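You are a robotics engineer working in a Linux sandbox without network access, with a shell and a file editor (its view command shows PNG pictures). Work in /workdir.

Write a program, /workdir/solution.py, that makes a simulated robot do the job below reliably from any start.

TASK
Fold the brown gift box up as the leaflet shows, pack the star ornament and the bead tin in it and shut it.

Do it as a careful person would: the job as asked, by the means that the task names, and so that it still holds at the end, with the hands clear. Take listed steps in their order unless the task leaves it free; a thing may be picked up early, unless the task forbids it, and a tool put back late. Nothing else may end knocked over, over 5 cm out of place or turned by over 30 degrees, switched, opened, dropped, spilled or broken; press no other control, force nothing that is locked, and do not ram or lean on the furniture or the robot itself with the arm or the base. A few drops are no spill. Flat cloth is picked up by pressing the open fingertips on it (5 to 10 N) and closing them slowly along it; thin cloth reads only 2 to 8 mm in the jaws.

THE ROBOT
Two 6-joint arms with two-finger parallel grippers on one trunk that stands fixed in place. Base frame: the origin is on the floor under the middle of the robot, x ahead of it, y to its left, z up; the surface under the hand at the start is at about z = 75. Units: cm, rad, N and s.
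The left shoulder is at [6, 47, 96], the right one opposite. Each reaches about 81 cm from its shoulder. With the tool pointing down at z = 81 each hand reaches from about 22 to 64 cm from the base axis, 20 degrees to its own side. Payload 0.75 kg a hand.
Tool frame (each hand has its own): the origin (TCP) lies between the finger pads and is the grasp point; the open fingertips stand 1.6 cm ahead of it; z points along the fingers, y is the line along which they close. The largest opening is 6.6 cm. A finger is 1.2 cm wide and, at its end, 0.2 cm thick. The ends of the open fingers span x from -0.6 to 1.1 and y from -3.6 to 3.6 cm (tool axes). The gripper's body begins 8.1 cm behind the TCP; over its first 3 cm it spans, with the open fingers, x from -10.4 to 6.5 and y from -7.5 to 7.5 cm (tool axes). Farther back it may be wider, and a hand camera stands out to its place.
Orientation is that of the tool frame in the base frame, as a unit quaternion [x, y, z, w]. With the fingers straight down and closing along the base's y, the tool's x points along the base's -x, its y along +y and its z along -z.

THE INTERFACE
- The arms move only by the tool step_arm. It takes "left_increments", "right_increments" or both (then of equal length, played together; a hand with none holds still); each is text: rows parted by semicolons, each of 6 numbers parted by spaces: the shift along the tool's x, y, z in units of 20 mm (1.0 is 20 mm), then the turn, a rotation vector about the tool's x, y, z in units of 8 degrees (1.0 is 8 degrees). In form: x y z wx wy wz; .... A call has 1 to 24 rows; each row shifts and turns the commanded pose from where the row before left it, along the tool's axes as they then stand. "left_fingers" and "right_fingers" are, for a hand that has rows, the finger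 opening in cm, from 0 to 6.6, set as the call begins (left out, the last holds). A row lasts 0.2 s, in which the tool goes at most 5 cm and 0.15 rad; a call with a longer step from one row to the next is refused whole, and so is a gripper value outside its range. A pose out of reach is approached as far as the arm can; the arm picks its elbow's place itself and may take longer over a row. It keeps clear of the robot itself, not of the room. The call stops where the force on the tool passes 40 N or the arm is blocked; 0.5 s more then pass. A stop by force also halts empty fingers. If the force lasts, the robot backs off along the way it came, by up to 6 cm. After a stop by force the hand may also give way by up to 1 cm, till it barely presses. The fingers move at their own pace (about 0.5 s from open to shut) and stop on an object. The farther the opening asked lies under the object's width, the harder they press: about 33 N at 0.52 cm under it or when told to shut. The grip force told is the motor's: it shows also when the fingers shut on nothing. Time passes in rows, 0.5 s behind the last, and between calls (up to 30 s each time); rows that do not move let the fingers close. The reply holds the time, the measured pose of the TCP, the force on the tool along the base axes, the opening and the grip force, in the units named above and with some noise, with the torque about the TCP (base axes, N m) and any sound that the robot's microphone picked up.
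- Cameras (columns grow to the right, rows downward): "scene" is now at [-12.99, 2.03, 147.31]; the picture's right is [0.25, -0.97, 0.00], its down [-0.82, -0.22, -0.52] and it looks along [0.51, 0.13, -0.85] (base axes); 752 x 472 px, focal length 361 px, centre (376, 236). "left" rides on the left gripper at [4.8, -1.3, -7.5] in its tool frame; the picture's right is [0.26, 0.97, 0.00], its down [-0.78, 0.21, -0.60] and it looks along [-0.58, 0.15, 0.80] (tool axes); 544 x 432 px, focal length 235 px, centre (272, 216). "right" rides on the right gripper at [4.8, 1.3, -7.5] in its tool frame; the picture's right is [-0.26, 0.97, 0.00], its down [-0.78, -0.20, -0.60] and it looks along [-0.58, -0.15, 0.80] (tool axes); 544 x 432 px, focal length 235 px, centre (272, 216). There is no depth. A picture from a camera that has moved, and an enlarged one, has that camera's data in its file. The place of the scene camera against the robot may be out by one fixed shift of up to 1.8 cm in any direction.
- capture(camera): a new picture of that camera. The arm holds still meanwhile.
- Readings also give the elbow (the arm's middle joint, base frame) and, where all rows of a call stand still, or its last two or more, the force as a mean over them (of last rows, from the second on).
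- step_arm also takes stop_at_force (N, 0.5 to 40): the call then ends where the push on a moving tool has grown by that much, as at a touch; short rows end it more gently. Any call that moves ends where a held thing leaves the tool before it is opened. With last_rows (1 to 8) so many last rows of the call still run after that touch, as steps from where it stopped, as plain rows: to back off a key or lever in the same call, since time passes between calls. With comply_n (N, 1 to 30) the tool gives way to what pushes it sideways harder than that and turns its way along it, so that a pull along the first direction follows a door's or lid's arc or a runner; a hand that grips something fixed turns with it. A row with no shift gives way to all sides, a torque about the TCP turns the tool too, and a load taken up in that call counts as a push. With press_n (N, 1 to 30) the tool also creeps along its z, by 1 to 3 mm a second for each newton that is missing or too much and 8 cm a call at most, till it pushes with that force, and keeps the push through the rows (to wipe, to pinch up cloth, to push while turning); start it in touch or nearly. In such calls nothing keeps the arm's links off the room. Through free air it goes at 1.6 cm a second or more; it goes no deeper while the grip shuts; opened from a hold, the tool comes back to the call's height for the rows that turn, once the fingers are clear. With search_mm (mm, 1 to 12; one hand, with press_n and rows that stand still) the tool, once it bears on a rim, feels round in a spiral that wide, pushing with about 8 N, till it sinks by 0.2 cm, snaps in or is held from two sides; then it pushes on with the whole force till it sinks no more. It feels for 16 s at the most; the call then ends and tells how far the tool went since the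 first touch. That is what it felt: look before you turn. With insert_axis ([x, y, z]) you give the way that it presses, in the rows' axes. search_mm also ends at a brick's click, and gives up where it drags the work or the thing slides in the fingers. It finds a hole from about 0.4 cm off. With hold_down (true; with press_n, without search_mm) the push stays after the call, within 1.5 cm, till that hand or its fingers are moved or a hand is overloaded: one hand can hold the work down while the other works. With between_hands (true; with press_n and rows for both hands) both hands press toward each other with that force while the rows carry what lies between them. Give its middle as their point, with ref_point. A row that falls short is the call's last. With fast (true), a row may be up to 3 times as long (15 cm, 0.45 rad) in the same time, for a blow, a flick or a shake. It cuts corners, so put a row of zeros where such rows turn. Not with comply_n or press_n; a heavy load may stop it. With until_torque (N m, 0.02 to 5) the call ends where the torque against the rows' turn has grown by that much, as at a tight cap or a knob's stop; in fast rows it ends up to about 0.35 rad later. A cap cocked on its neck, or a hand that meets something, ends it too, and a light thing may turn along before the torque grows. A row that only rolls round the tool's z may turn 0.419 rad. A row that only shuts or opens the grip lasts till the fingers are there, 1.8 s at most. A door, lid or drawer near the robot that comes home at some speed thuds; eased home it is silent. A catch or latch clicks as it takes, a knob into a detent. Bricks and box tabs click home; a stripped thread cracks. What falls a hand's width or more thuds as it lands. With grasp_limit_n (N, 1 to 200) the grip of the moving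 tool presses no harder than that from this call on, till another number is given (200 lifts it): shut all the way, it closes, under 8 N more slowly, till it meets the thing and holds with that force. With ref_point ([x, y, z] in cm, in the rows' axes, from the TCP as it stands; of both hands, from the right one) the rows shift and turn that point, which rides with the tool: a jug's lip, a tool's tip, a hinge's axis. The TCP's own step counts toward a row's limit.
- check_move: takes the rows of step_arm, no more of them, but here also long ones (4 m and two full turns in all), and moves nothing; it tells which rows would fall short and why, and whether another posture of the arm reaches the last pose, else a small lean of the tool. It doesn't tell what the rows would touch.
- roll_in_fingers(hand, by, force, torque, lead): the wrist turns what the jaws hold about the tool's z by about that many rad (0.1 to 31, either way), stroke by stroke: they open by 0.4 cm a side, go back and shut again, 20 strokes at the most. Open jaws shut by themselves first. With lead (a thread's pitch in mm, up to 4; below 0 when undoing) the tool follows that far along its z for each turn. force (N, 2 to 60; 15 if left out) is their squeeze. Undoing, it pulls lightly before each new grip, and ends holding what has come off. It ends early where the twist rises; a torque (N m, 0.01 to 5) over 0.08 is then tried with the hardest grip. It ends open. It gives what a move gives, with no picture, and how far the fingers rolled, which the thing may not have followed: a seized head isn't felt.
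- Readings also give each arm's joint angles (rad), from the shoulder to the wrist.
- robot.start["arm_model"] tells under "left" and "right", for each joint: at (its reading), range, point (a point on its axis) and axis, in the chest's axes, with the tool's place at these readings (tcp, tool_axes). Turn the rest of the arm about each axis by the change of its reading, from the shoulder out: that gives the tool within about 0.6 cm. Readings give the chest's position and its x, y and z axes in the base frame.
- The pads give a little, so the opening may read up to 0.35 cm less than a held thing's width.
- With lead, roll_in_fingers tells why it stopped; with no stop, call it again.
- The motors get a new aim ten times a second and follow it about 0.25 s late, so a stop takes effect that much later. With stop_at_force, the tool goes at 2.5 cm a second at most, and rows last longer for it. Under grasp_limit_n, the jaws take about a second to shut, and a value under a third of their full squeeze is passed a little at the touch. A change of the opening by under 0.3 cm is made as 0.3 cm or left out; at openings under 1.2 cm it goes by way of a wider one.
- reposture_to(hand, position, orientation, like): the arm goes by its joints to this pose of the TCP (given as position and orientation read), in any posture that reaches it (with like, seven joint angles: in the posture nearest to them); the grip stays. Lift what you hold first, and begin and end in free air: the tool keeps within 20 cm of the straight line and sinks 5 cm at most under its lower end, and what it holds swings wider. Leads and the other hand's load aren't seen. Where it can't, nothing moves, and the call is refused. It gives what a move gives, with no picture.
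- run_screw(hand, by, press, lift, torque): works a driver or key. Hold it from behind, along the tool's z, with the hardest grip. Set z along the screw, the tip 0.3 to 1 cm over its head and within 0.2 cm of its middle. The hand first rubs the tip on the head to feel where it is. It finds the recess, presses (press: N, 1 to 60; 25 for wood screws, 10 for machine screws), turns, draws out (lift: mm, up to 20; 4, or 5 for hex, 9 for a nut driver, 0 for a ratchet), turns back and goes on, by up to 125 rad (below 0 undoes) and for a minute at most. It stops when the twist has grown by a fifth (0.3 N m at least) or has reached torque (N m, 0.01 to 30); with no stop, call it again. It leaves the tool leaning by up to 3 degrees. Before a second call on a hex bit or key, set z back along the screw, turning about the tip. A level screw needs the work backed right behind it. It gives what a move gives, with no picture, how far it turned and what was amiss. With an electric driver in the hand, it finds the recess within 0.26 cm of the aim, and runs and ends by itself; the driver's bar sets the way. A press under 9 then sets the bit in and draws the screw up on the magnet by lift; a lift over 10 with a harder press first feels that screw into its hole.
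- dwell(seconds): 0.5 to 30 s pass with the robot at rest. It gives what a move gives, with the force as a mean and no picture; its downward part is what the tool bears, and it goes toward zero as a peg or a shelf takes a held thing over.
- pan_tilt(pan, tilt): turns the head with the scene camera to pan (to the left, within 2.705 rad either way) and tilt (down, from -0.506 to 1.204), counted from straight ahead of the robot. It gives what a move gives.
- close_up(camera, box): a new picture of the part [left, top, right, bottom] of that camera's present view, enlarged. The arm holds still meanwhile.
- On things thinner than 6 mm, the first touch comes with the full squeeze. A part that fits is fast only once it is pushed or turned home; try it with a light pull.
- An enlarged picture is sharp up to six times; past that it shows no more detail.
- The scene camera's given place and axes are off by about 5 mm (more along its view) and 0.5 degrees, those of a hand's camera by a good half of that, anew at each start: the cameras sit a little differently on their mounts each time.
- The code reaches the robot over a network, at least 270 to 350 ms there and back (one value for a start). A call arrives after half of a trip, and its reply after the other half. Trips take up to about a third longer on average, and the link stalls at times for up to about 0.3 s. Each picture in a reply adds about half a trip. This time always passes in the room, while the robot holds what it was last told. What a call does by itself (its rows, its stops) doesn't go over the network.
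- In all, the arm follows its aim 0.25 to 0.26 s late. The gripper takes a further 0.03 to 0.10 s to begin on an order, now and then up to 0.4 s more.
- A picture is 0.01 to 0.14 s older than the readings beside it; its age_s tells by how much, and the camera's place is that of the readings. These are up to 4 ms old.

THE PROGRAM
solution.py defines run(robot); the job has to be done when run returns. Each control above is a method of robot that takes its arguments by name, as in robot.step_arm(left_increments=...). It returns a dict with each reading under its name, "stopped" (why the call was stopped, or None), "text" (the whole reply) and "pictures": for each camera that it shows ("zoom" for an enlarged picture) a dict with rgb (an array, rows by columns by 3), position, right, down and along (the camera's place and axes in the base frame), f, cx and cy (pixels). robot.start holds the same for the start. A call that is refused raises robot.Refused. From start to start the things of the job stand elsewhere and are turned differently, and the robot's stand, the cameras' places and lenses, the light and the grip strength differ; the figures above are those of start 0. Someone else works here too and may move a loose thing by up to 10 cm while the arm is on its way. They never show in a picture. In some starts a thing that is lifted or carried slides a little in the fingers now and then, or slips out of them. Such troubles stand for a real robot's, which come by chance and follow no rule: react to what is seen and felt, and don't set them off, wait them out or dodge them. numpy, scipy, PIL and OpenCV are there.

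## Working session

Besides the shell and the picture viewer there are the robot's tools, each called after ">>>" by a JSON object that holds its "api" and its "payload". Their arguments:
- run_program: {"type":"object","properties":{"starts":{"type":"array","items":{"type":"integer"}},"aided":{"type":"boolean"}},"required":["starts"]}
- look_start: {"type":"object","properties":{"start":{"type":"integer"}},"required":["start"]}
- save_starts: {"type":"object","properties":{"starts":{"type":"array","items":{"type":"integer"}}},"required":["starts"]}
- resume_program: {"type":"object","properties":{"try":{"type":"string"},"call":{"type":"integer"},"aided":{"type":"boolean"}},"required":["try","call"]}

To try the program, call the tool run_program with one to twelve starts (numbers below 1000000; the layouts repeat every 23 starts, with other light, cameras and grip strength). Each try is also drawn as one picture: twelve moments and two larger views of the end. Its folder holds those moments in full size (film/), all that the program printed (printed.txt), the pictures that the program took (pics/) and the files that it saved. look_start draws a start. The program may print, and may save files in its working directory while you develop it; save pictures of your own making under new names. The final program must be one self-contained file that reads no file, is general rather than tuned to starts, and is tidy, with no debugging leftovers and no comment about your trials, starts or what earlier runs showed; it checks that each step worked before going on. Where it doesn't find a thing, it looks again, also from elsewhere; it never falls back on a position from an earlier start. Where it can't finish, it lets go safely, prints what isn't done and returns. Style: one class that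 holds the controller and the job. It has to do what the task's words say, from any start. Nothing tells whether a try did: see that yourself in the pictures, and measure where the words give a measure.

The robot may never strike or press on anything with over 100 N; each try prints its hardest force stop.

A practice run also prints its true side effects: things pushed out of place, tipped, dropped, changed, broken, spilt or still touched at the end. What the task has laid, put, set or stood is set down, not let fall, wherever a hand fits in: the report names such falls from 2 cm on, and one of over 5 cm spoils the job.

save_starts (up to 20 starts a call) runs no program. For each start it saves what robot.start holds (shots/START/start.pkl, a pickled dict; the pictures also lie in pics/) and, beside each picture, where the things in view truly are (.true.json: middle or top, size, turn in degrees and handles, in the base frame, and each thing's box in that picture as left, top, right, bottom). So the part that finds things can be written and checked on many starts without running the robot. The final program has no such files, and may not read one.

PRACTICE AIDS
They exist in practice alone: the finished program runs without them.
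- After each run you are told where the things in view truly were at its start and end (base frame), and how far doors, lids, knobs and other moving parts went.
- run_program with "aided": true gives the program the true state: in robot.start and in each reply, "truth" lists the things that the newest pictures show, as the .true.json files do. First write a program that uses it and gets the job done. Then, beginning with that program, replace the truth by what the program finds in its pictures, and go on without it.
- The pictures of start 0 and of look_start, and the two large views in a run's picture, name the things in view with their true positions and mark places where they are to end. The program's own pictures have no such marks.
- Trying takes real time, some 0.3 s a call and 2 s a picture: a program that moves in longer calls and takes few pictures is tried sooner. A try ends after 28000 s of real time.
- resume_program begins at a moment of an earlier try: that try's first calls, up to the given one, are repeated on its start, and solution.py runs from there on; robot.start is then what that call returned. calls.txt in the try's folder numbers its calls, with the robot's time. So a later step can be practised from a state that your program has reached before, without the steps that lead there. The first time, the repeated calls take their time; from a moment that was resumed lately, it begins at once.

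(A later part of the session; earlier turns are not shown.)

>>> {"api": "run_program", "payload": {"starts": [75,84,82,72,70,69,76,79,83,85], "aided": true}}

```text
start 75: the program ran to its end; ended at 1454 s after 657 calls; force stops 0; side effects: none; picture: runs/079_start75/film.png
truly, at the start (base frame, cm): brown gift box middle [48.7, -2.9, 75.1], turned -167.0 degrees; star ornament middle [44.7, 24.5, 76.4], turned -78.0 degrees; brown gift box inside top [48.7, -3.1, 75.3], turned -167.0 degrees; bead tin middle [54.0, 24.9, 76.4], turned -88.0 degrees; brown gift box right side middle [38.7, -5.2, 75.1], turned to -0.0 degrees (shut 90.0, open 0.0); brown gift box right back ear middle [41.2, -15.6, 75.1], turned to 0.0 degrees (shut 90.0, open 0.0); ornament board middle [49.5, 24.7, 75.3], turned -88.0 degrees; brown gift box inner wall middle [44.9, 13.1, 75.1], turned to 0.0 degrees (shut 90.0, open 0.0); brown gift box right front ear middle [36.3, 5.2, 75.1], turned to -0.0 degrees (shut 90.0, open 0.0); folded yellow t-shirt middle [45.0, 41.5, 78.1], turned -89.0 degrees; brown gift box back wall middle [51.1, -13.4, 75.1], turned to -0.0 degrees (shut 90.0, open 0.0); brown gift box wall top middle [45.6, 10.4, 75.1], turned to -0.0 degrees (shut 90.0, open 0.0); brown gift box right lid wing middle [44.6, -25.7, 75.1], turned to 0.0 degrees (shut 90.0, open 0.0); folded red t-shirt middle [46.0, 41.9, 76.0], turned -91.0 degrees; brown gift box front wall middle [46.2, 7.5, 75.1], turned to -0.0 degrees (shut 90.0, open 0.0); brown gift box lid middle [53.4, -23.3, 75.1], turned to 0.0 degrees (shut 90.0, open 0.0)
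truly, at the end (base frame, cm): brown gift box middle [40.4, 5.7, 75.1], turned -179.0 degrees; brown gift box inside top [40.4, 5.6, 75.3], turned -179.0 degrees; paint dabber middle [44.0, -39.5, 78.9], turned 90.0 degrees; folded yellow t-shirt middle [45.0, 41.5, 78.1], turned -89.0 degrees; folded red t-shirt middle [46.0, 41.9, 76.0], turned -91.0 degrees; orange beaker middle [54.0, -41.0, 77.3], turned 90.0 degrees; brown gift box wall top middle [40.3, 13.6, 80.2], turned to 92.8 degrees (shut 90.0, open 0.0); ornament board middle [49.5, 24.7, 75.3], turned -88.0 degrees; brown gift box front wall middle [40.3, 13.9, 77.7], turned to 89.5 degrees (shut 90.0, open 0.0); brown gift box inner wall middle [40.3, 13.2, 77.7], turned to 86.4 degrees (shut 90.0, open 0.0); brown gift box lid flap middle [40.3, 12.8, 77.9], turned to 86.4 degrees (shut 90.0, open 0.0)
truly, parts that move: brown gift box right side turns from 90 (shut) to 0 (open) degrees: -0 at the start, -0 to 136.1 on the way, 90.3 at the end; brown gift box right back ear turns from 90 (shut) to 0 (open) degrees: 0 at the start, -2.1 to 148 on the way, 89.5 at the end; brown gift box inner wall turns from 90 (shut) to 0 (open) degrees: 0 at the start, 0 to 139.3 on the way, 86.4 at the end; brown gift box right front ear turns from 90 (shut) to 0 (open) degrees: -0 at the start, -2.1 to 147.8 on the way, 89.6 at the end; brown gift box back wall turns from 90 (shut) to 0 (open) degrees: -0 at the start, -2.1 to 90.5 on the way, 87.6 at the end; brown gift box wall top turns from 90 (shut) to 0 (open) degrees: -0 at the start, -0.3 to 94 on the way, 92.8 at the end; brown gift box right lid wing turns from 90 (shut) to 0 (open) degrees: 0 at the start, 0 to 152.8 on the way, 89.7 at the end; brown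 gift box front wall turns from 90 (shut) to 0 (open) degrees: -0 at the start, -1.9 to 90.7 on the way, 89.5 at the end
The box is folded, packed and shut.
[657 1453s] END real 1031

start 84: the program ran to its end; ended at 1565 s after 705 calls; force stops 0; side effects: none; picture: runs/079_start84/film.png
truly, at the start (base frame, cm): brown gift box middle [48.1, -17.0, 75.1], turned -168.0 degrees; star ornament middle [46.3, 9.1, 76.4], turned -79.0 degrees; brown gift box inside top [48.2, -17.2, 75.3], turned -168.0 degrees; bead tin middle [55.6, 9.4, 76.4], turned -89.0 degrees; brown gift box right back ear middle [40.4, -29.6, 75.1], turned to 0.0 degrees (shut 90.0, open 0.0); brown gift box right side middle [38.1, -19.2, 75.1], turned to -0.0 degrees (shut 90.0, open 0.0); brown gift box back wall middle [50.4, -27.5, 75.1], turned to -0.0 degrees (shut 90.0, open 0.0); brown gift box right lid wing middle [43.7, -39.7, 75.1], turned to 0.0 degrees (shut 90.0, open 0.0); brown gift box lid middle [52.5, -37.5, 75.1], turned to 0.0 degrees (shut 90.0, open 0.0); brown gift box right front ear middle [35.9, -8.7, 75.1], turned to -0.0 degrees (shut 90.0, open 0.0); brown gift box left back ear middle [60.3, -25.3, 75.1], turned to 0.0 degrees (shut 90.0, open 0.0); brown gift box inner wall middle [44.6, -0.9, 75.1], turned to 0.0 degrees (shut 90.0, open 0.0); brown gift box front wall middle [45.9, -6.5, 75.1], turned to -0.0 degrees (shut 90.0, open 0.0); brown gift box left side middle [58.1, -14.9, 75.1], turned to -0.0 degrees (shut 90.0, open 0.0); brown gift box left lid wing middle [61.6, -35.9, 75.1], turned to 0.0 degrees (shut 90.0, open 0.0); brown gift box wall top middle [45.3, -3.7, 75.1], turned to -0.0 degrees (shut 90.0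, open 0.0)
truly, at the end (base frame, cm): brown gift box middle [41.3, -5.3, 75.1], turned -180.0 degrees; brown gift box inside top [41.3, -5.5, 75.3], turned -180.0 degrees; paint dabber middle [44.0, -54.5, 78.9], turned 90.0 degrees; folded yellow t-shirt middle [45.0, 26.5, 78.1], turned -89.0 degrees; folded red t-shirt middle [46.0, 26.9, 76.0], turned -91.0 degrees; brown gift box right back ear middle [36.5, -13.2, 77.7], turned to 89.5 degrees (shut 90.0, open 0.0); orange beaker middle [54.0, -56.0, 77.3], turned 90.0 degrees; brown gift box back wall middle [41.3, -13.6, 77.7], turned to 87.5 degrees (shut 90.0, open 0.0)
truly, parts that move: brown gift box right back ear turns from 90 (shut) to 0 (open) degrees: 0 at the start, -2.9 to 148.1 on the way, 89.5 at the end; brown gift box right side turns from 90 (shut) to 0 (open) degrees: -0 at the start, -0 to 136.7 on the way, 90.1 at the end; brown gift box back wall turns from 90 (shut) to 0 (open) degrees: -0 at the start, -2.9 to 90.5 on the way, 87.5 at the end; brown gift box right lid wing turns from 90 (shut) to 0 (open) degrees: 0 at the start, 0 to 151.9 on the way, 89 at the end; brown gift box lid turns from 90 (shut) to 0 (open) degrees: 0 at the start, -0.7 to 92.6 on the way, 92.6 at the end; brown gift box right front ear turns from 90 (shut) to 0 (open) degrees: -0 at the start, -2.8 to 141.5 on the way, 89.6 at the end; brown gift box left back ear turns from 90 (shut) to 0 (open) degrees: 0 at the start, -2.8 to 147.9 on the way, 89.5 at the end; brown gift box inner wall turns from 90 (shut) to 0 (open) degrees: 0 at the start, -1 to 129.4 on the way, 87.5 at the end
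The box is folded, packed and shut.
[705 1564s] END real 1045

start 82: the program ran to its end; ended at 1514 s after 698 calls; force stops 0; side effects: none; picture: runs/079_start82/film.png
truly, at the start (base frame, cm): brown gift box middle [48.4, -24.7, 75.1], turned -134.0 degrees; star ornament middle [42.5, 7.2, 76.4], turned 115.0 degrees; brown gift box inside top [48.5, -24.8, 75.3], turned -134.0 degrees; bead tin middle [33.5, 4.7, 76.4], turned 105.0 degrees; ornament board middle [37.9, 5.9, 75.3], turned 105.0 degrees; brown gift box right front ear middle [33.5, -24.6, 75.1], turned to -0.0 degrees (shut 90.0, open 0.0); brown gift box right side middle [41.3, -32.1, 75.1], turned to -0.0 degrees (shut 90.0, open 0.0); brown gift box inner wall middle [36.5, -13.3, 75.1], turned to 0.0 degrees (shut 90.0, open 0.0); brown gift box front wall middle [40.6, -17.3, 75.1], turned to -0.0 degrees (shut 90.0, open 0.0); brown gift box wall top middle [38.5, -15.3, 75.1], turned to -0.0 degrees (shut 90.0, open 0.0); folded yellow t-shirt middle [40.0, 26.5, 78.1], turned -89.0 degrees; brown gift box left front ear middle [47.6, -9.9, 75.1], turned to -0.0 degrees (shut 90.0, open 0.0); brown gift box right back ear middle [49.0, -39.4, 75.1], turned to 0.0 degrees (shut 90.0, open 0.0); folded red t-shirt middle [41.0, 26.9, 76.0], turned -91.0 degrees; brown gift box back wall middle [56.1, -32.1, 75.1], turned to -0.0 degrees (shut 90.0, open 0.0); paint dabber middle [39.0, -54.5, 78.9], turned 90.0 degrees
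truly, at the end (base frame, cm): brown gift box middle [37.5, -10.6, 75.1], turned -165.0 degrees; brown gift box inside top [37.5, -10.8, 75.3], turned -165.0 degrees; paint dabber middle [39.0, -54.5, 78.9], turned 90.0 degrees; folded yellow t-shirt middle [40.0, 26.5, 78.1], turned -89.0 degrees; folded red t-shirt middle [41.0, 26.9, 76.0], turned -91.0 degrees; brown gift box right back ear middle [34.9, -19.4, 77.7], turned to 89.5 degrees (shut 90.0, open 0.0); brown gift box back wall middle [39.7, -18.6, 77.7], turned to 87.7 degrees (shut 90.0, open 0.0); orange beaker middle [49.0, -56.0, 77.3], turned 90.0 degrees; brown gift box right lid wing middle [30.7, -12.9, 77.9], turned to 90.3 degrees (shut 90.0, open 0.0); brown gift box right side middle [30.1, -12.6, 77.7], turned to 89.7 degrees (shut 90.0, open 0.0); brown gift box lid middle [37.7, -11.3, 79.9], turned to 94.8 degrees (shut 90.0, open 0.0)
truly, parts that move: brown gift box right front ear turns from 90 (shut) to 0 (open) degrees: -0 at the start, -0.1 to 146 on the way, 89.6 at the end; brown gift box right side turns from 90 (shut) to 0 (open) degrees: -0 at the start, -0 to 133.4 on the way, 89.7 at the end; brown gift box inner wall turns from 90 (shut) to 0 (open) degrees: 0 at the start, 0 to 132.7 on the way, 89.2 at the end; brown gift box front wall turns from 90 (shut) to 0 (open) degrees: -0 at the start, -1.3 to 90.7 on the way, 89.4 at the end; brown gift box wall top turns from 90 (shut) to 0 (open) degrees: -0 at the start, -0.1 to 92.6 on the way, 90 at the end; brown gift box left front ear turns from 90 (shut) to 0 (open) degrees: -0 at the start, -4.2 to 141.7 on the way, 89.6 at the end; brown gift box right back ear turns from 90 (shut) to 0 (open) degrees: 0 at the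 start, 0 to 148 on the way, 89.5 at the end; brown gift box back wall turns from 90 (shut) to 0 (open) degrees: -0 at the start, -1.2 to 90.5 on the way, 87.7 at the end
The box is folded, packed and shut.
[698 1513s] END real 1028

start 72: the program ran to its end; ended at 1523 s after 695 calls; force stops 0; side effects: none; picture: runs/079_start72/film.png
truly, at the start (base frame, cm): brown gift box middle [41.7, -22.1, 75.1], turned -147.0 degrees; star ornament middle [38.1, 6.4, 76.4], turned -69.0 degrees; brown gift box inside top [41.8, -22.3, 75.3], turned -147.0 degrees; bead tin middle [47.2, 8.3, 76.4], turned -79.0 degrees; ornament board middle [42.8, 7.4, 75.3], turned -79.0 degrees; brown gift box right side middle [33.2, -27.7, 75.1], turned to -0.0 degrees (shut 90.0, open 0.0); brown gift box right back ear middle [39.1, -36.6, 75.1], turned to 0.0 degrees (shut 90.0, open 0.0); brown gift box inner wall middle [32.7, -8.3, 75.1], turned to 0.0 degrees (shut 90.0, open 0.0); brown gift box back wall middle [47.6, -31.1, 75.1], turned to -0.0 degrees (shut 90.0, open 0.0); brown gift box wall top middle [34.3, -10.7, 75.1], turned to -0.0 degrees (shut 90.0, open 0.0); brown gift box left front ear middle [44.4, -7.5, 75.1], turned to -0.0 degrees (shut 90.0, open 0.0); brown gift box front wall middle [35.9, -13.1, 75.1], turned to -0.0 degrees (shut 90.0, open 0.0); brown gift box right front ear middle [27.3, -18.7, 75.1], turned to -0.0 degrees (shut 90.0, open 0.0); brown gift box right lid wing middle [45.8, -44.9, 75.1], turned to 0.0 degrees (shut 90.0, open 0.0); brown gift box left side middle [50.3, -16.5, 75.1], turned to -0.0 degrees (shut 90.0, open 0.0); brown gift box lid middle [53.2, -39.6, 75.1], turned to 0.0 degrees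 (shut 90.0, open 0.0)
truly, at the end (base frame, cm): brown gift box middle [37.1, -8.0, 75.1], turned -172.0 degrees; brown gift box inside top [37.1, -8.1, 75.3], turned -172.0 degrees; paint dabber middle [39.0, -54.5, 78.9], turned 90.0 degrees; folded yellow t-shirt middle [40.0, 26.5, 78.1], turned -89.0 degrees; folded red t-shirt middle [41.0, 26.9, 76.0], turned -91.0 degrees; brown gift box right back ear middle [33.6, -16.4, 77.7], turned to 89.5 degrees (shut 90.0, open 0.0); orange beaker middle [49.0, -56.0, 77.3], turned 90.0 degrees; brown gift box back wall middle [38.3, -16.2, 77.7], turned to 87.5 degrees (shut 90.0, open 0.0); brown gift box right lid wing middle [30.1, -9.4, 78.3], turned to 91.0 degrees (shut 90.0, open 0.0); brown gift box right side middle [29.6, -9.1, 77.7], turned to 90.7 degrees (shut 90.0, open 0.0); brown gift box lid middle [37.2, -8.7, 80.2], turned to 92.5 degrees (shut 90.0, open 0.0)
truly, parts that move: brown gift box right side turns from 90 (shut) to 0 (open) degrees: -0 at the start, -0 to 137.5 on the way, 90.7 at the end; brown gift box right back ear turns from 90 (shut) to 0 (open) degrees: 0 at the start, -4 to 149.1 on the way, 89.5 at the end; brown gift box inner wall turns from 90 (shut) to 0 (open) degrees: 0 at the start, 0 to 135.4 on the way, 89.7 at the end; brown gift box back wall turns from 90 (shut) to 0 (open) degrees: -0 at the start, -1.6 to 90.5 on the way, 87.5 at the end; brown gift box wall top turns from 90 (shut) to 0 (open) degrees: -0 at the start, -0.1 to 94 on the way, 89.5 at the end; brown gift box left front ear turns from 90 (shut) to 0 (open) degrees: -0 at the start, -1.8 to 145 on the way, 89.6 at the end; brown gift box front wall turns from 90 (shut) to 0 (open) degrees: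 -0 at the start, -2.1 to 90.7 on the way, 89.4 at the end; brown gift box right front ear turns from 90 (shut) to 0 (open) degrees: -0 at the start, -3.9 to 145.5 on the way, 89.6 at the end
The box is folded, packed and shut.
[695 1522s] END real 1003

start 70: the program ran to its end; ended at 1678 s after 783 calls; force stops 0; side effects: none; picture: runs/079_start70/film.png
truly, at the start (base frame, cm): brown gift box middle [50.9, -16.5, 75.1], turned -176.0 degrees; star ornament middle [41.8, 10.1, 76.4], turned -79.0 degrees; brown gift box inside top [50.9, -16.6, 75.3], turned -176.0 degrees; bead tin middle [51.1, 10.3, 76.4], turned -89.0 degrees; ornament board middle [46.6, 10.2, 75.3], turned -89.0 degrees; folded yellow t-shirt middle [45.0, 26.5, 78.1], turned -89.0 degrees; brown gift box right front ear middle [40.0, -6.4, 75.1], turned to -0.0 degrees (shut 90.0, open 0.0); brown gift box right side middle [40.7, -17.1, 75.1], turned to -0.0 degrees (shut 90.0, open 0.0); brown gift box inner wall middle [49.8, 0.0, 75.1], turned to 0.0 degrees (shut 90.0, open 0.0); folded red t-shirt middle [46.0, 26.9, 76.0], turned -91.0 degrees; brown gift box right back ear middle [41.4, -27.8, 75.1], turned to 0.0 degrees (shut 90.0, open 0.0); brown gift box wall top middle [50.0, -2.9, 75.1], turned to -0.0 degrees (shut 90.0, open 0.0); brown gift box front wall middle [50.2, -5.7, 75.1], turned to -0.0 degrees (shut 90.0, open 0.0); brown gift box back wall middle [51.6, -27.2, 75.1], turned to -0.0 degrees (shut 90.0, open 0.0); brown gift box right lid wing middle [43.2, -38.3, 75.1], turned to 0.0 degrees (shut 90.0, open 0.0); brown gift box left front ear middle [60.3, -5.0, 75.1], turned to -0.0 degrees (shut 90.0, open 0.0)
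truly, at the end (base frame, cm): brown gift box middle [40.5, -5.8, 75.1], turned -180.0 degrees; brown gift box inside top [40.5, -6.0, 75.3], turned -180.0 degrees; paint dabber middle [44.0, -54.5, 78.9], turned 90.0 degrees; folded yellow t-shirt middle [45.0, 26.5, 78.1], turned -89.0 degrees; folded red t-shirt middle [46.0, 26.9, 76.0], turned -91.0 degrees; brown gift box right back ear middle [35.7, -13.7, 77.7], turned to 89.4 degrees (shut 90.0, open 0.0); orange beaker middle [54.0, -56.0, 77.3], turned 90.0 degrees; brown gift box back wall middle [40.5, -14.1, 77.7], turned to 87.5 degrees (shut 90.0, open 0.0)
truly, parts that move: brown gift box right front ear turns from 90 (shut) to 0 (open) degrees: -0 at the start, -1.2 to 142.6 on the way, 89.6 at the end; brown gift box right side turns from 90 (shut) to 0 (open) degrees: -0 at the start, -0 to 134.4 on the way, 89.7 at the end; brown gift box inner wall turns from 90 (shut) to 0 (open) degrees: 0 at the start, 0 to 128.7 on the way, 85.5 at the end; brown gift box right back ear turns from 90 (shut) to 0 (open) degrees: 0 at the start, -0.3 to 148 on the way, 89.4 at the end; brown gift box wall top turns from 90 (shut) to 0 (open) degrees: -0 at the start, -0.6 to 95 on the way, 93.7 at the end; brown gift box front wall turns from 90 (shut) to 0 (open) degrees: -0 at the start, -1.1 to 91.2 on the way, 89.5 at the end; brown gift box back wall turns from 90 (shut) to 0 (open) degrees: -0 at the start, -1.4 to 90.5 on the way, 87.5 at the end; brown gift box right lid wing turns from 90 (shut) to 0 (open) degrees: 0 at the start, -0.4 to 153.1 on the way, 90.3 at the end
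Trying to loosen the inner wall: the box has moved.
Trying to fold the front up and roll it in: the tabs have not clicked.
Trying to fold the front up and roll it in: the left jaws hold 4.5 cm.
The box is folded, packed and shut.
[783 1677s] END real 1182

start 69: the program ran to its end; ended at 1438 s after 654 calls; force stops 0; side effects: none; picture: runs/079_start69/film.png
truly, at the start (base frame, cm): brown gift box middle [42.7, -3.7, 75.1], turned 168.0 degrees; star ornament middle [35.1, 19.8, 76.4], turned -58.0 degrees; brown gift box inside top [42.7, -3.9, 75.3], turned 168.0 degrees; bead tin middle [43.7, 23.2, 76.4], turned -68.0 degrees; ornament board middle [39.5, 21.5, 75.3], turned -68.0 degrees; brown gift box right front ear middle [35.0, 8.9, 75.1], turned to -0.0 degrees (shut 90.0, open 0.0); brown gift box inner wall middle [46.1, 12.4, 75.1], turned to 0.0 degrees (shut 90.0, open 0.0); brown gift box wall top middle [45.5, 9.6, 75.1], turned to -0.0 degrees (shut 90.0, open 0.0); brown gift box right back ear middle [30.6, -12.1, 75.1], turned to 0.0 degrees (shut 90.0, open 0.0); brown gift box right side middle [32.7, -1.6, 75.1], turned to -0.0 degrees (shut 90.0, open 0.0); folded yellow t-shirt middle [40.0, 41.5, 78.1], turned -89.0 degrees; brown gift box front wall middle [44.9, 6.8, 75.1], turned to -0.0 degrees (shut 90.0, open 0.0); folded red t-shirt middle [41.0, 41.9, 76.0], turned -91.0 degrees; brown gift box back wall middle [40.5, -14.2, 75.1], turned to -0.0 degrees (shut 90.0, open 0.0); brown gift box right lid wing middle [29.4, -22.6, 75.1], turned to 0.0 degrees (shut 90.0, open 0.0); brown gift box left front ear middle [54.9, 4.7, 75.1], turned to -0.0 degrees (shut 90.0, open 0.0)
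truly, at the end (base frame, cm): brown gift box middle [37.0, 2.6, 75.1], turned -171.0 degrees; brown gift box inside top [37.0, 2.5, 75.3], turned -171.0 degrees; folded yellow t-shirt middle [40.0, 41.5, 78.1], turned -89.0 degrees; paint dabber middle [39.0, -39.5, 78.9], turned 90.0 degrees; folded red t-shirt middle [41.0, 41.9, 76.0], turned -91.0 degrees; orange beaker middle [49.0, -41.0, 77.3], turned 90.0 degrees; ornament board middle [39.6, 21.6, 75.3], turned -68.0 degrees; brown gift box wall top middle [35.7, 10.4, 80.2], turned to 90.7 degrees (shut 90.0, open 0.0); brown gift box front wall middle [35.7, 10.7, 77.7], turned to 89.4 degrees (shut 90.0, open 0.0); brown gift box inner wall middle [35.8, 10.0, 77.7], turned to 88.5 degrees (shut 90.0, open 0.0); brown gift box lid flap middle [35.9, 9.6, 78.1], turned to 87.0 degrees (shut 90.0, open 0.0)
truly, parts that move: brown gift box right front ear turns from 90 (shut) to 0 (open) degrees: -0 at the start, -3.6 to 147.4 on the way, 89.6 at the end; brown gift box inner wall turns from 90 (shut) to 0 (open) degrees: 0 at the start, 0 to 133.7 on the way, 88.5 at the end; brown gift box wall top turns from 90 (shut) to 0 (open) degrees: -0 at the start, -0 to 93.7 on the way, 90.7 at the end; brown gift box right back ear turns from 90 (shut) to 0 (open) degrees: 0 at the start, -3.7 to 147 on the way, 89.5 at the end; brown gift box right side turns from 90 (shut) to 0 (open) degrees: -0 at the start, -0 to 137.2 on the way, 90.5 at the end; brown gift box front wall turns from 90 (shut) to 0 (open) degrees: -0 at the start, -1.7 to 90.7 on the way, 89.4 at the end; brown gift box back wall turns from 90 (shut) to 0 (open) degrees: -0 at the start, -2.2 to 90.5 on the way, 87.5 at the end; brown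 gift box right lid wing turns from 90 (shut) to 0 (open) degrees: 0 at the start, 0 to 153.6 on the way, 91.1 at the end
The box is folded, packed and shut.
[654 1438s] END real 985

start 76: the program ran to its end; ended at 1830 s after 808 calls; force stops 0; side effects: none; picture: runs/079_start76/film.png
truly, at the start (base frame, cm): brown gift box middle [46.9, 4.2, 75.1], turned 146.0 degrees; star ornament middle [32.1, 28.1, 76.4], turned -81.0 degrees; brown gift box inside top [46.8, 4.1, 75.3], turned 146.0 degrees; bead tin middle [41.4, 28.0, 76.4], turned -91.0 degrees; brown gift box right back ear middle [32.4, 1.1, 75.1], turned to 0.0 degrees (shut 90.0, open 0.0); brown gift box back wall middle [40.9, -4.7, 75.1], turned to -0.0 degrees (shut 90.0, open 0.0); brown gift box right side middle [38.4, 9.9, 75.1], turned to -0.0 degrees (shut 90.0, open 0.0); brown gift box right lid wing middle [27.4, -8.2, 75.1], turned to 0.0 degrees (shut 90.0, open 0.0); brown gift box lid middle [35.1, -13.1, 75.1], turned to 0.0 degrees (shut 90.0, open 0.0); folded yellow t-shirt middle [40.0, 46.5, 78.1], turned -89.0 degrees; brown gift box left back ear middle [49.3, -10.3, 75.1], turned to 0.0 degrees (shut 90.0, open 0.0); folded red t-shirt middle [41.0, 46.9, 76.0], turned -91.0 degrees; brown gift box right front ear middle [44.5, 18.8, 75.1], turned to -0.0 degrees (shut 90.0, open 0.0); ornament board middle [36.9, 28.0, 75.3], turned -91.0 degrees; brown gift box left side middle [55.3, -1.5, 75.1], turned to -0.0 degrees (shut 90.0, open 0.0); brown gift box left lid wing middle [42.5, -18.5, 75.1], turned to 0.0 degrees (shut 90.0, open 0.0)
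truly, at the end (base frame, cm): brown gift box middle [41.3, 8.0, 75.1], turned -173.0 degrees; brown gift box inside top [41.3, 7.9, 75.3], turned -173.0 degrees; folded yellow t-shirt middle [40.0, 46.5, 78.1], turned -89.0 degrees; paint dabber middle [39.0, -34.5, 78.9], turned 90.0 degrees; folded red t-shirt middle [41.0, 46.9, 76.0], turned -91.0 degrees; ornament board middle [36.9, 28.0, 75.3], turned -91.0 degrees; orange beaker middle [49.0, -36.0, 77.3], turned 90.0 degrees; brown gift box wall top middle [40.2, 15.8, 80.3], turned to 90.0 degrees (shut 90.0, open 0.0); brown gift box front wall middle [40.2, 16.2, 77.7], turned to 89.4 degrees (shut 90.0, open 0.0); brown gift box inner wall middle [40.3, 15.4, 77.7], turned to 89.2 degrees (shut 90.0, open 0.0); brown gift box lid flap middle [40.4, 15.0, 78.1], turned to 87.1 degrees (shut 90.0, open 0.0); brown gift box right side middle [33.7, 7.1, 77.7], turned to 90.4 degrees (shut 90.0, open 0.0); brown gift box right lid wing middle [34.1, 6.7, 78.3], turned to 89.5 degrees (shut 90.0, open 0.0)
truly, parts that move: brown gift box right back ear turns from 90 (shut) to 0 (open) degrees: 0 at the start, -3 to 147.3 on the way, 89.5 at the end; brown gift box back wall turns from 90 (shut) to 0 (open) degrees: -0 at the start, -1.4 to 90.5 on the way, 87.5 at the end; brown gift box right side turns from 90 (shut) to 0 (open) degrees: -0 at the start, -0 to 136.8 on the way, 90.4 at the end; brown gift box right lid wing turns from 90 (shut) to 0 (open) degrees: 0 at the start, 0 to 152.8 on the way, 89.5 at the end; brown gift box lid turns from 90 (shut) to 0 (open) degrees: 0 at the start, -0.8 to 92.6 on the way, 92.6 at the end; brown gift box left back ear turns from 90 (shut) to 0 (open)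 degrees: 0 at the start, -1.9 to 144.6 on the way, 89.4 at the end; brown gift box right front ear turns from 90 (shut) to 0 (open) degrees: -0 at the start, -2.9 to 147.4 on the way, 89.6 at the end; brown gift box left side turns from 90 (shut) to 0 (open) degrees: -0 at the start, -0 to 135.9 on the way, 89.8 at the end
The box is folded, packed and shut.
[808 1830s] END real 1196

start 79: the program ran to its end; ended at 1436 s after 649 calls; force stops 0; side effects: none; picture: runs/079_start79/film.png
truly, at the start (base frame, cm): brown gift box middle [46.0, -7.4, 75.1], turned -166.0 degrees; star ornament middle [45.4, 19.4, 76.4], turned -78.0 degrees; brown gift box inside top [46.1, -7.6, 75.3], turned -166.0 degrees; bead tin middle [54.7, 19.8, 76.4], turned -88.0 degrees; brown gift box right side middle [36.1, -9.9, 75.1], turned to -0.0 degrees (shut 90.0, open 0.0); brown gift box right front ear middle [33.6, 0.6, 75.1], turned to -0.0 degrees (shut 90.0, open 0.0); brown gift box right back ear middle [38.7, -20.2, 75.1], turned to 0.0 degrees (shut 90.0, open 0.0); brown gift box front wall middle [43.5, 3.0, 75.1], turned to -0.0 degrees (shut 90.0, open 0.0); brown gift box back wall middle [48.6, -17.8, 75.1], turned to -0.0 degrees (shut 90.0, open 0.0); brown gift box wall top middle [42.8, 5.8, 75.1], turned to -0.0 degrees (shut 90.0, open 0.0); brown gift box inner wall middle [42.1, 8.6, 75.1], turned to 0.0 degrees (shut 90.0, open 0.0); brown gift box right lid wing middle [42.3, -30.2, 75.1], turned to 0.0 degrees (shut 90.0, open 0.0); brown gift box left side middle [56.0, -5.0, 75.1], turned to -0.0 degrees (shut 90.0, open 0.0); brown gift box lid middle [51.1, -27.7, 75.1], turned to 0.0 degrees (shut 90.0, open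 0.0); brown gift box left front ear middle [53.4, 5.5, 75.1], turned to -0.0 degrees (shut 90.0, open 0.0); brown gift box left back ear middle [58.5, -15.3, 75.1], turned to 0.0 degrees (shut 90.0, open 0.0)
truly, at the end (base frame, cm): brown gift box middle [34.7, -1.2, 75.1], turned -179.0 degrees; brown gift box inside top [34.7, -1.4, 75.3], turned -179.0 degrees; paint dabber middle [39.0, -44.5, 78.9], turned 90.0 degrees; folded yellow t-shirt middle [40.0, 36.5, 78.1], turned -89.0 degrees; folded red t-shirt middle [41.0, 36.9, 76.0], turned -91.0 degrees; orange beaker middle [49.0, -46.0, 77.3], turned 90.0 degrees; brown gift box back wall middle [34.9, -9.5, 77.7], turned to 87.5 degrees (shut 90.0, open 0.0); brown gift box wall top middle [34.5, 6.7, 80.2], turned to 92.1 degrees (shut 90.0, open 0.0); ornament board middle [49.8, 19.3, 75.3], turned -88.0 degrees; brown gift box front wall middle [34.5, 7.0, 77.7], turned to 89.5 degrees (shut 90.0, open 0.0)
truly, parts that move: brown gift box right side turns from 90 (shut) to 0 (open) degrees: -0 at the start, -0 to 134.3 on the way, 89.7 at the end; brown gift box right front ear turns from 90 (shut) to 0 (open) degrees: -0 at the start, -1.2 to 147.2 on the way, 89.6 at the end; brown gift box right back ear turns from 90 (shut) to 0 (open) degrees: 0 at the start, -0.5 to 147.9 on the way, 89.4 at the end; brown gift box front wall turns from 90 (shut) to 0 (open) degrees: -0 at the start, -2 to 90.6 on the way, 89.5 at the end; brown gift box back wall turns from 90 (shut) to 0 (open) degrees: -0 at the start, -2.1 to 90.5 on the way, 87.5 at the end; brown gift box wall top turns from 90 (shut) to 0 (open) degrees: -0 at the start, -0.1 to 94 on the way, 92.1 at the end; brown gift box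 inner wall turns from 90 (shut) to 0 (open) degrees: 0 at the start, -1 to 130.7 on the way, 87.1 at the end; brown gift box right lid wing turns from 90 (shut) to 0 (open) degrees: 0 at the start, 0 to 151.4 on the way, 88.7 at the end
The box is folded, packed and shut.
[649 1435s] END real 1035

start 83: the program ran to its end; ended at 1359 s after 628 calls; force stops 0; side effects: none; picture: runs/079_start83/film.png
truly, at the start (base frame, cm): brown gift box middle [42.9, -14.9, 75.1], turned -150.0 degrees; star ornament middle [43.5, 9.1, 76.4], turned -80.0 degrees; brown gift box inside top [43.0, -15.0, 75.3], turned -150.0 degrees; bead tin middle [52.7, 9.3, 76.4], turned -90.0 degrees; brown gift box back wall middle [48.2, -24.2, 75.1], turned to -0.0 degrees (shut 90.0, open 0.0); brown gift box right back ear middle [39.3, -29.2, 75.1], turned to 0.0 degrees (shut 90.0, open 0.0); folded yellow t-shirt middle [40.0, 26.5, 78.1], turned -89.0 degrees; brown gift box lid middle [53.2, -33.1, 75.1], turned to 0.0 degrees (shut 90.0, open 0.0); brown gift box right lid wing middle [45.4, -37.9, 75.1], turned to 0.0 degrees (shut 90.0, open 0.0); brown gift box right side middle [34.0, -19.9, 75.1], turned to -0.0 degrees (shut 90.0, open 0.0); brown gift box inner wall middle [34.8, -0.6, 75.1], turned to 0.0 degrees (shut 90.0, open 0.0); folded red t-shirt middle [41.0, 26.9, 76.0], turned -91.0 degrees; brown gift box left back ear middle [57.0, -19.1, 75.1], turned to 0.0 degrees (shut 90.0, open 0.0); ornament board middle [48.2, 9.2, 75.3], turned -90.0 degrees; brown gift box wall top middle [36.2, -3.0, 75.1], turned to -0.0 degrees (shut 90.0, open 0.0); brown gift box left lid wing middle [61.3, -28.8, 75.1], turned to 0.0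 degrees (shut 90.0, open 0.0)
truly, at the end (base frame, cm): brown gift box middle [36.1, -7.5, 75.1], turned 173.0 degrees; brown gift box inside top [36.1, -7.6, 75.3], turned 173.0 degrees; paint dabber middle [39.0, -54.5, 78.9], turned 90.0 degrees; folded yellow t-shirt middle [40.0, 26.5, 78.1], turned -89.0 degrees; folded red t-shirt middle [41.0, 26.9, 76.0], turned -91.0 degrees; orange beaker middle [49.0, -56.0, 77.3], turned 90.0 degrees; brown gift box back wall middle [35.1, -15.7, 77.7], turned to 87.6 degrees (shut 90.0, open 0.0); brown gift box lid middle [36.0, -8.2, 80.1], turned to 93.3 degrees (shut 90.0, open 0.0); brown gift box right lid wing middle [28.9, -7.0, 78.2], turned to 90.6 degrees (shut 90.0, open 0.0); brown gift box right side middle [28.5, -6.5, 77.7], turned to 89.9 degrees (shut 90.0, open 0.0)
truly, parts that move: brown gift box back wall turns from 90 (shut) to 0 (open) degrees: -0 at the start, -1.3 to 90.5 on the way, 87.6 at the end; brown gift box right back ear turns from 90 (shut) to 0 (open) degrees: 0 at the start, -2.9 to 147.3 on the way, 89.5 at the end; brown gift box lid turns from 90 (shut) to 0 (open) degrees: 0 at the start, -0.6 to 93.3 on the way, 93.3 at the end; brown gift box right lid wing turns from 90 (shut) to 0 (open) degrees: 0 at the start, 0 to 153.2 on the way, 90.6 at the end; brown gift box right side turns from 90 (shut) to 0 (open) degrees: -0 at the start, -0 to 136.6 on the way, 89.9 at the end; brown gift box inner wall turns from 90 (shut) to 0 (open) degrees: 0 at the start, -1.1 to 128.7 on the way, 86.7 at the end; brown gift box left back ear turns from 90 (shut) to 0 (open) degrees: 0 at the start, 0 to 148 on the way, 89.4 at the end; brown gift box wall top turns from 90 (shut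) to 0 (open) degrees: -0 at the start, -0.1 to 93.9 on the way, 92.5 at the end
The box is folded, packed and shut.
[628 1358s] END real 999

start 85: the program ran to its end; ended at 1818 s after 845 calls; force stops 0; side effects: none; picture: runs/079_start85/film.png
truly, at the start (base frame, cm): brown gift box middle [50.5, -13.9, 75.1], turned -178.0 degrees; star ornament middle [44.9, 14.8, 76.4], turned -86.0 degrees; brown gift box inside top [50.5, -14.1, 75.3], turned -178.0 degrees; bead tin middle [54.1, 13.9, 76.4], turned -96.0 degrees; brown gift box right back ear middle [40.8, -25.0, 75.1], turned to 0.0 degrees (shut 90.0, open 0.0); brown gift box back wall middle [51.0, -24.6, 75.1], turned to -0.0 degrees (shut 90.0, open 0.0); brown gift box right lid wing middle [42.2, -35.5, 75.1], turned to 0.0 degrees (shut 90.0, open 0.0); brown gift box right side middle [40.3, -14.3, 75.1], turned to -0.0 degrees (shut 90.0, open 0.0); brown gift box lid middle [51.4, -34.8, 75.1], turned to 0.0 degrees (shut 90.0, open 0.0); brown gift box left back ear middle [61.2, -24.2, 75.1], turned to 0.0 degrees (shut 90.0, open 0.0); brown gift box left lid wing middle [60.5, -34.8, 75.1], turned to 0.0 degrees (shut 90.0, open 0.0); brown gift box right front ear middle [39.9, -3.6, 75.1], turned to -0.0 degrees (shut 90.0, open 0.0); paint dabber middle [44.0, -49.5, 78.9], turned 90.0 degrees; brown gift box lid flap middle [51.8, -44.5, 75.1], turned to 0.0 degrees (shut 90.0, open 0.0); brown gift box left side middle [60.7, -13.5, 75.1], turned to -0.0 degrees (shut 90.0, open 0.0); brown gift box front wall middle [50.1, -3.2, 75.1], turned to -0.0 degrees (shut 90.0, open 0.0)
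truly, at the end (base frame, cm): brown gift box middle [43.3, 2.9, 75.1], turned -173.0 degrees; star ornament middle [40.0, 1.6, 76.1], turned -117.0 degrees; brown gift box inside top [43.3, 2.8, 75.3], turned -173.0 degrees; bead tin middle [46.9, 2.7, 76.1], turned -78.0 degrees; paint dabber middle [44.0, -49.5, 78.9], turned 90.0 degrees; folded yellow t-shirt middle [45.0, 31.5, 78.1], turned -89.0 degrees; folded red t-shirt middle [46.0, 31.9, 76.0], turned -91.0 degrees; orange beaker middle [54.0, -51.0, 77.3], turned 90.0 degrees; brown gift box right lid wing middle [36.9, -5.4, 86.3], turned to 86.0 degrees (shut 90.0, open 0.0); brown gift box wall top middle [42.2, 10.7, 80.3], turned to 89.7 degrees (shut 90.0, open 0.0); brown gift box front wall middle [42.2, 11.0, 77.7], turned to 89.4 degrees (shut 90.0, open 0.0); brown gift box lid middle [44.5, -6.4, 86.5], turned to 54.5 degrees (shut 90.0, open 0.0); brown gift box inner wall middle [42.3, 10.3, 77.7], turned to 89.5 degrees (shut 90.0, open 0.0); brown gift box lid flap middle [44.0, -2.8, 95.2], turned to 34.3 degrees (shut 90.0, open 0.0)
truly, parts that move: brown gift box right back ear turns from 90 (shut) to 0 (open) degrees: 0 at the start, -3.3 to 148.2 on the way, 86.9 at the end; brown gift box back wall turns from 90 (shut) to 0 (open) degrees: -0 at the start, -2.2 to 90.5 on the way, 50.7 at the end; brown gift box right lid wing turns from 90 (shut) to 0 (open) degrees: 0 at the start, 0 to 153 on the way, 86 at the end; brown gift box right side turns from 90 (shut) to 0 (open) degrees: -0 at the start, -0 to 136.9 on the way, 89.2 at the end; brown gift box lid turns from 90 (shut) to 0 (open) degrees: 0 at the start, -0.9 to 91.4 on the way, 54.5 at the end; brown gift box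 left back ear turns from 90 (shut) to 0 (open) degrees: 0 at the start, -3 to 148.2 on the way, 86.9 at the end; brown gift box left lid wing turns from 90 (shut) to 0 (open) degrees: 0 at the start, 0 to 150 on the way, 85.1 at the end; brown gift box right front ear turns from 90 (shut) to 0 (open) degrees: -0 at the start, -3.2 to 147.7 on the way, 89.6 at the end
Trying to pack the star ornament: stopped in row 2 (left hand): the held thing left the tool; the commanded pose is now the measured one.
Trying to shut the lid: a wing has caught on a side.
Trying to shut the lid: the right arm cannot reach that far.
Trying to shut the lid: a wing has caught on a side.
Trying to shut the lid: the right arm cannot reach that far.
Not done: shut the lid
[845 1817s] END real 1222
```

```bash
cd /workdir && python tools/sum.py 079 6 2>&1 | head -150 && wc -l src/*.py final.py
```

```text
== 079_start69 [654 1438s] END real 985 hauls 9
   rside(77,57,41,2) lside(77,56,40) looseinner(24,8) front(20,20,20) rwing(85,0) shutlid
== 079_start70 [783 1677s] END real 1182 hauls 10
   rside(77,56,42) lside(77,55) looseinner(23,23,8) front(20,20,20,20,20,20) rwing(86,2) shutlid
     [8 17s] fit 2 l 0s true [ 50.9 -16.5 4. ] perr [-1.3 -0.3 -1.4] | 
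     165 390s TROUBLE loosen the inner wall the box has moved @ loosen_inner, pinch, reach
     380 837s TROUBLE fold the front up and roll it in the tabs have not clicked @ fold_front, roll_front, press_tabs
     434 936s TROUBLE fold the front up and roll it in the left jaws hold 4.5 cm @ fold_front, roll_front, seize
     [783 1677s] fit 82 slr 12s true [40.5 -5.8 0. ] perr [-0.6 0.2 0.5] | back=88(+1) lid=93(-3) flap=87(-18) Rs=90(+3)
== 079_start72 [695 1522s] END real 1003 hauls 10
   rside(77,55) lside(78,63,46) looseinner(24,6) lfrontear(83,1) front(20,20,20) rwing(87,2) shutlid
== 079_start75 [657 1453s] END real 1031 hauls 10
   rside(77,55) lside(78,79,61,46) looseinner(24,6) front(20,20,20) rwing(86,1) shutlid
     [657 1453s] fit 73 slr 11s true [40.4 5.7 1. ] perr [ 0.1 -0.2 0. ] | front=90(-3) back=88(+2) lid=93(-5) flap=86(-24) Rb=90(-4) Lb=90(-4) Lw=89(+3)
== 079_start76 [808 1830s] END real 1196 hauls 9
   rside(78,77,77,77,77,77,76,77,77,77,67,50) lside(77,78,78,73,55) looseinner(24,10) front(20,20,20) shutlid
     [808 1830s] fit 90 slr 12s true [41.3 8. 7. ] perr [0.3 0. 0.6] | back=88(+2) lid=93(-4) flap=87(-23) Rb=90(-4) Lb=89(-4)
== 079_start79 [649 1435s] END real 1035 hauls 8
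   rside(77,56,41) lside(76,55,40) looseinner(24,10) front(20,20,20) shutlid
     [649 1435s] fit 72 slr 11s true [34.7 -1.2 1. ] perr [ 0.5 -0.3 1.1] | front=90(-3) back=88(+2) lid=93(-5) flap=87(-20)
== 079_start82 [698 1513s] END real 1028 hauls 12
   rside(77,56,41) lside(77,73,54) looseinner(24,9) front(20,20,20) rwing(87,1) shutlid
== 079_start83 [628 1358s] END real 999 hauls 9
   rside(77,55) lside(77,63,45) looseinner(24,13) front(20,20,20) rwing(86,0) shutlid
== 079_start84 [705 1564s] END real 1045 hauls 10
   rside(77,56,40,0) lside(77,73,54) looseinner(23,11) front(20,20,20) shutlid
     [5 10s] fit 1 s 0s true [ 48.1 -17. 12. ] perr [0.8 1.6 0.5] | 
     [379 880s] fit 46 r 0s true [42.4 -8.9 53. ] perr [-0.2 0.1 -0.3] | front=90(-2) top=58(-3) inner=121(+2) Rs=90(+2) Rf=90(-8) Rb=75(+10) Ls=90(-1) Lf=
     [705 1564s] fit 76 slr 10s true [41.3 -5.3 0. ] perr [-0.4 -0.1 0.2] | back=88(+1) lid=93(-4) flap=87(-18)
== 079_start85 [845 1817s] END real 1222 hauls 14
   rside(77,55,40,0) lside(77,55) looseinner(24,8) front(20,20,20) rwing(86,2) packstarornam(20,20) shutlid(122,74,68,70,70)
     589 1326s TROUBLE pack the star ornament stopped in row 2 (left hand): the held thing left the tool; the commanded pose is now the measured one @ pack
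     [737 1595s] fit 82 ls 1s true [ 43. 0.2 -13. ] perr [-0.3 -1.8 -0.4] | front=89(+3) back=62(+27) lid=61(-25) Rb=108(-17) Rw=88(+3) Lb=107(-18) Lw=85(+
     738 1600s TROUBLE shut the lid a wing has caught on a side @ shut, tuck_flap
     764 1651s TROUBLE shut the lid the right arm cannot reach that far @ shut, go, interpolate
     [784 1698s] fit 88 sl 0s true [43.1 -1.3 8. ] perr [ 0.2 0.2 -0.1] | Rb=87(+10)
     [787 1704s] fit 89 ls 0s true [43.1 -1.3 8. ] perr [ 0.2 0.2 -0.1] | Rf=90(-5) Rb=87(+11)
   297 src/a_geometry.py
   106 src/b2_pictures.py
   348 src/b_stages.py
   279 src/c_control.py
   285 src/d_vision.py
   136 src/e_planner.py
   517 src/f_job.py
  1968 final.py
  3936 total
```

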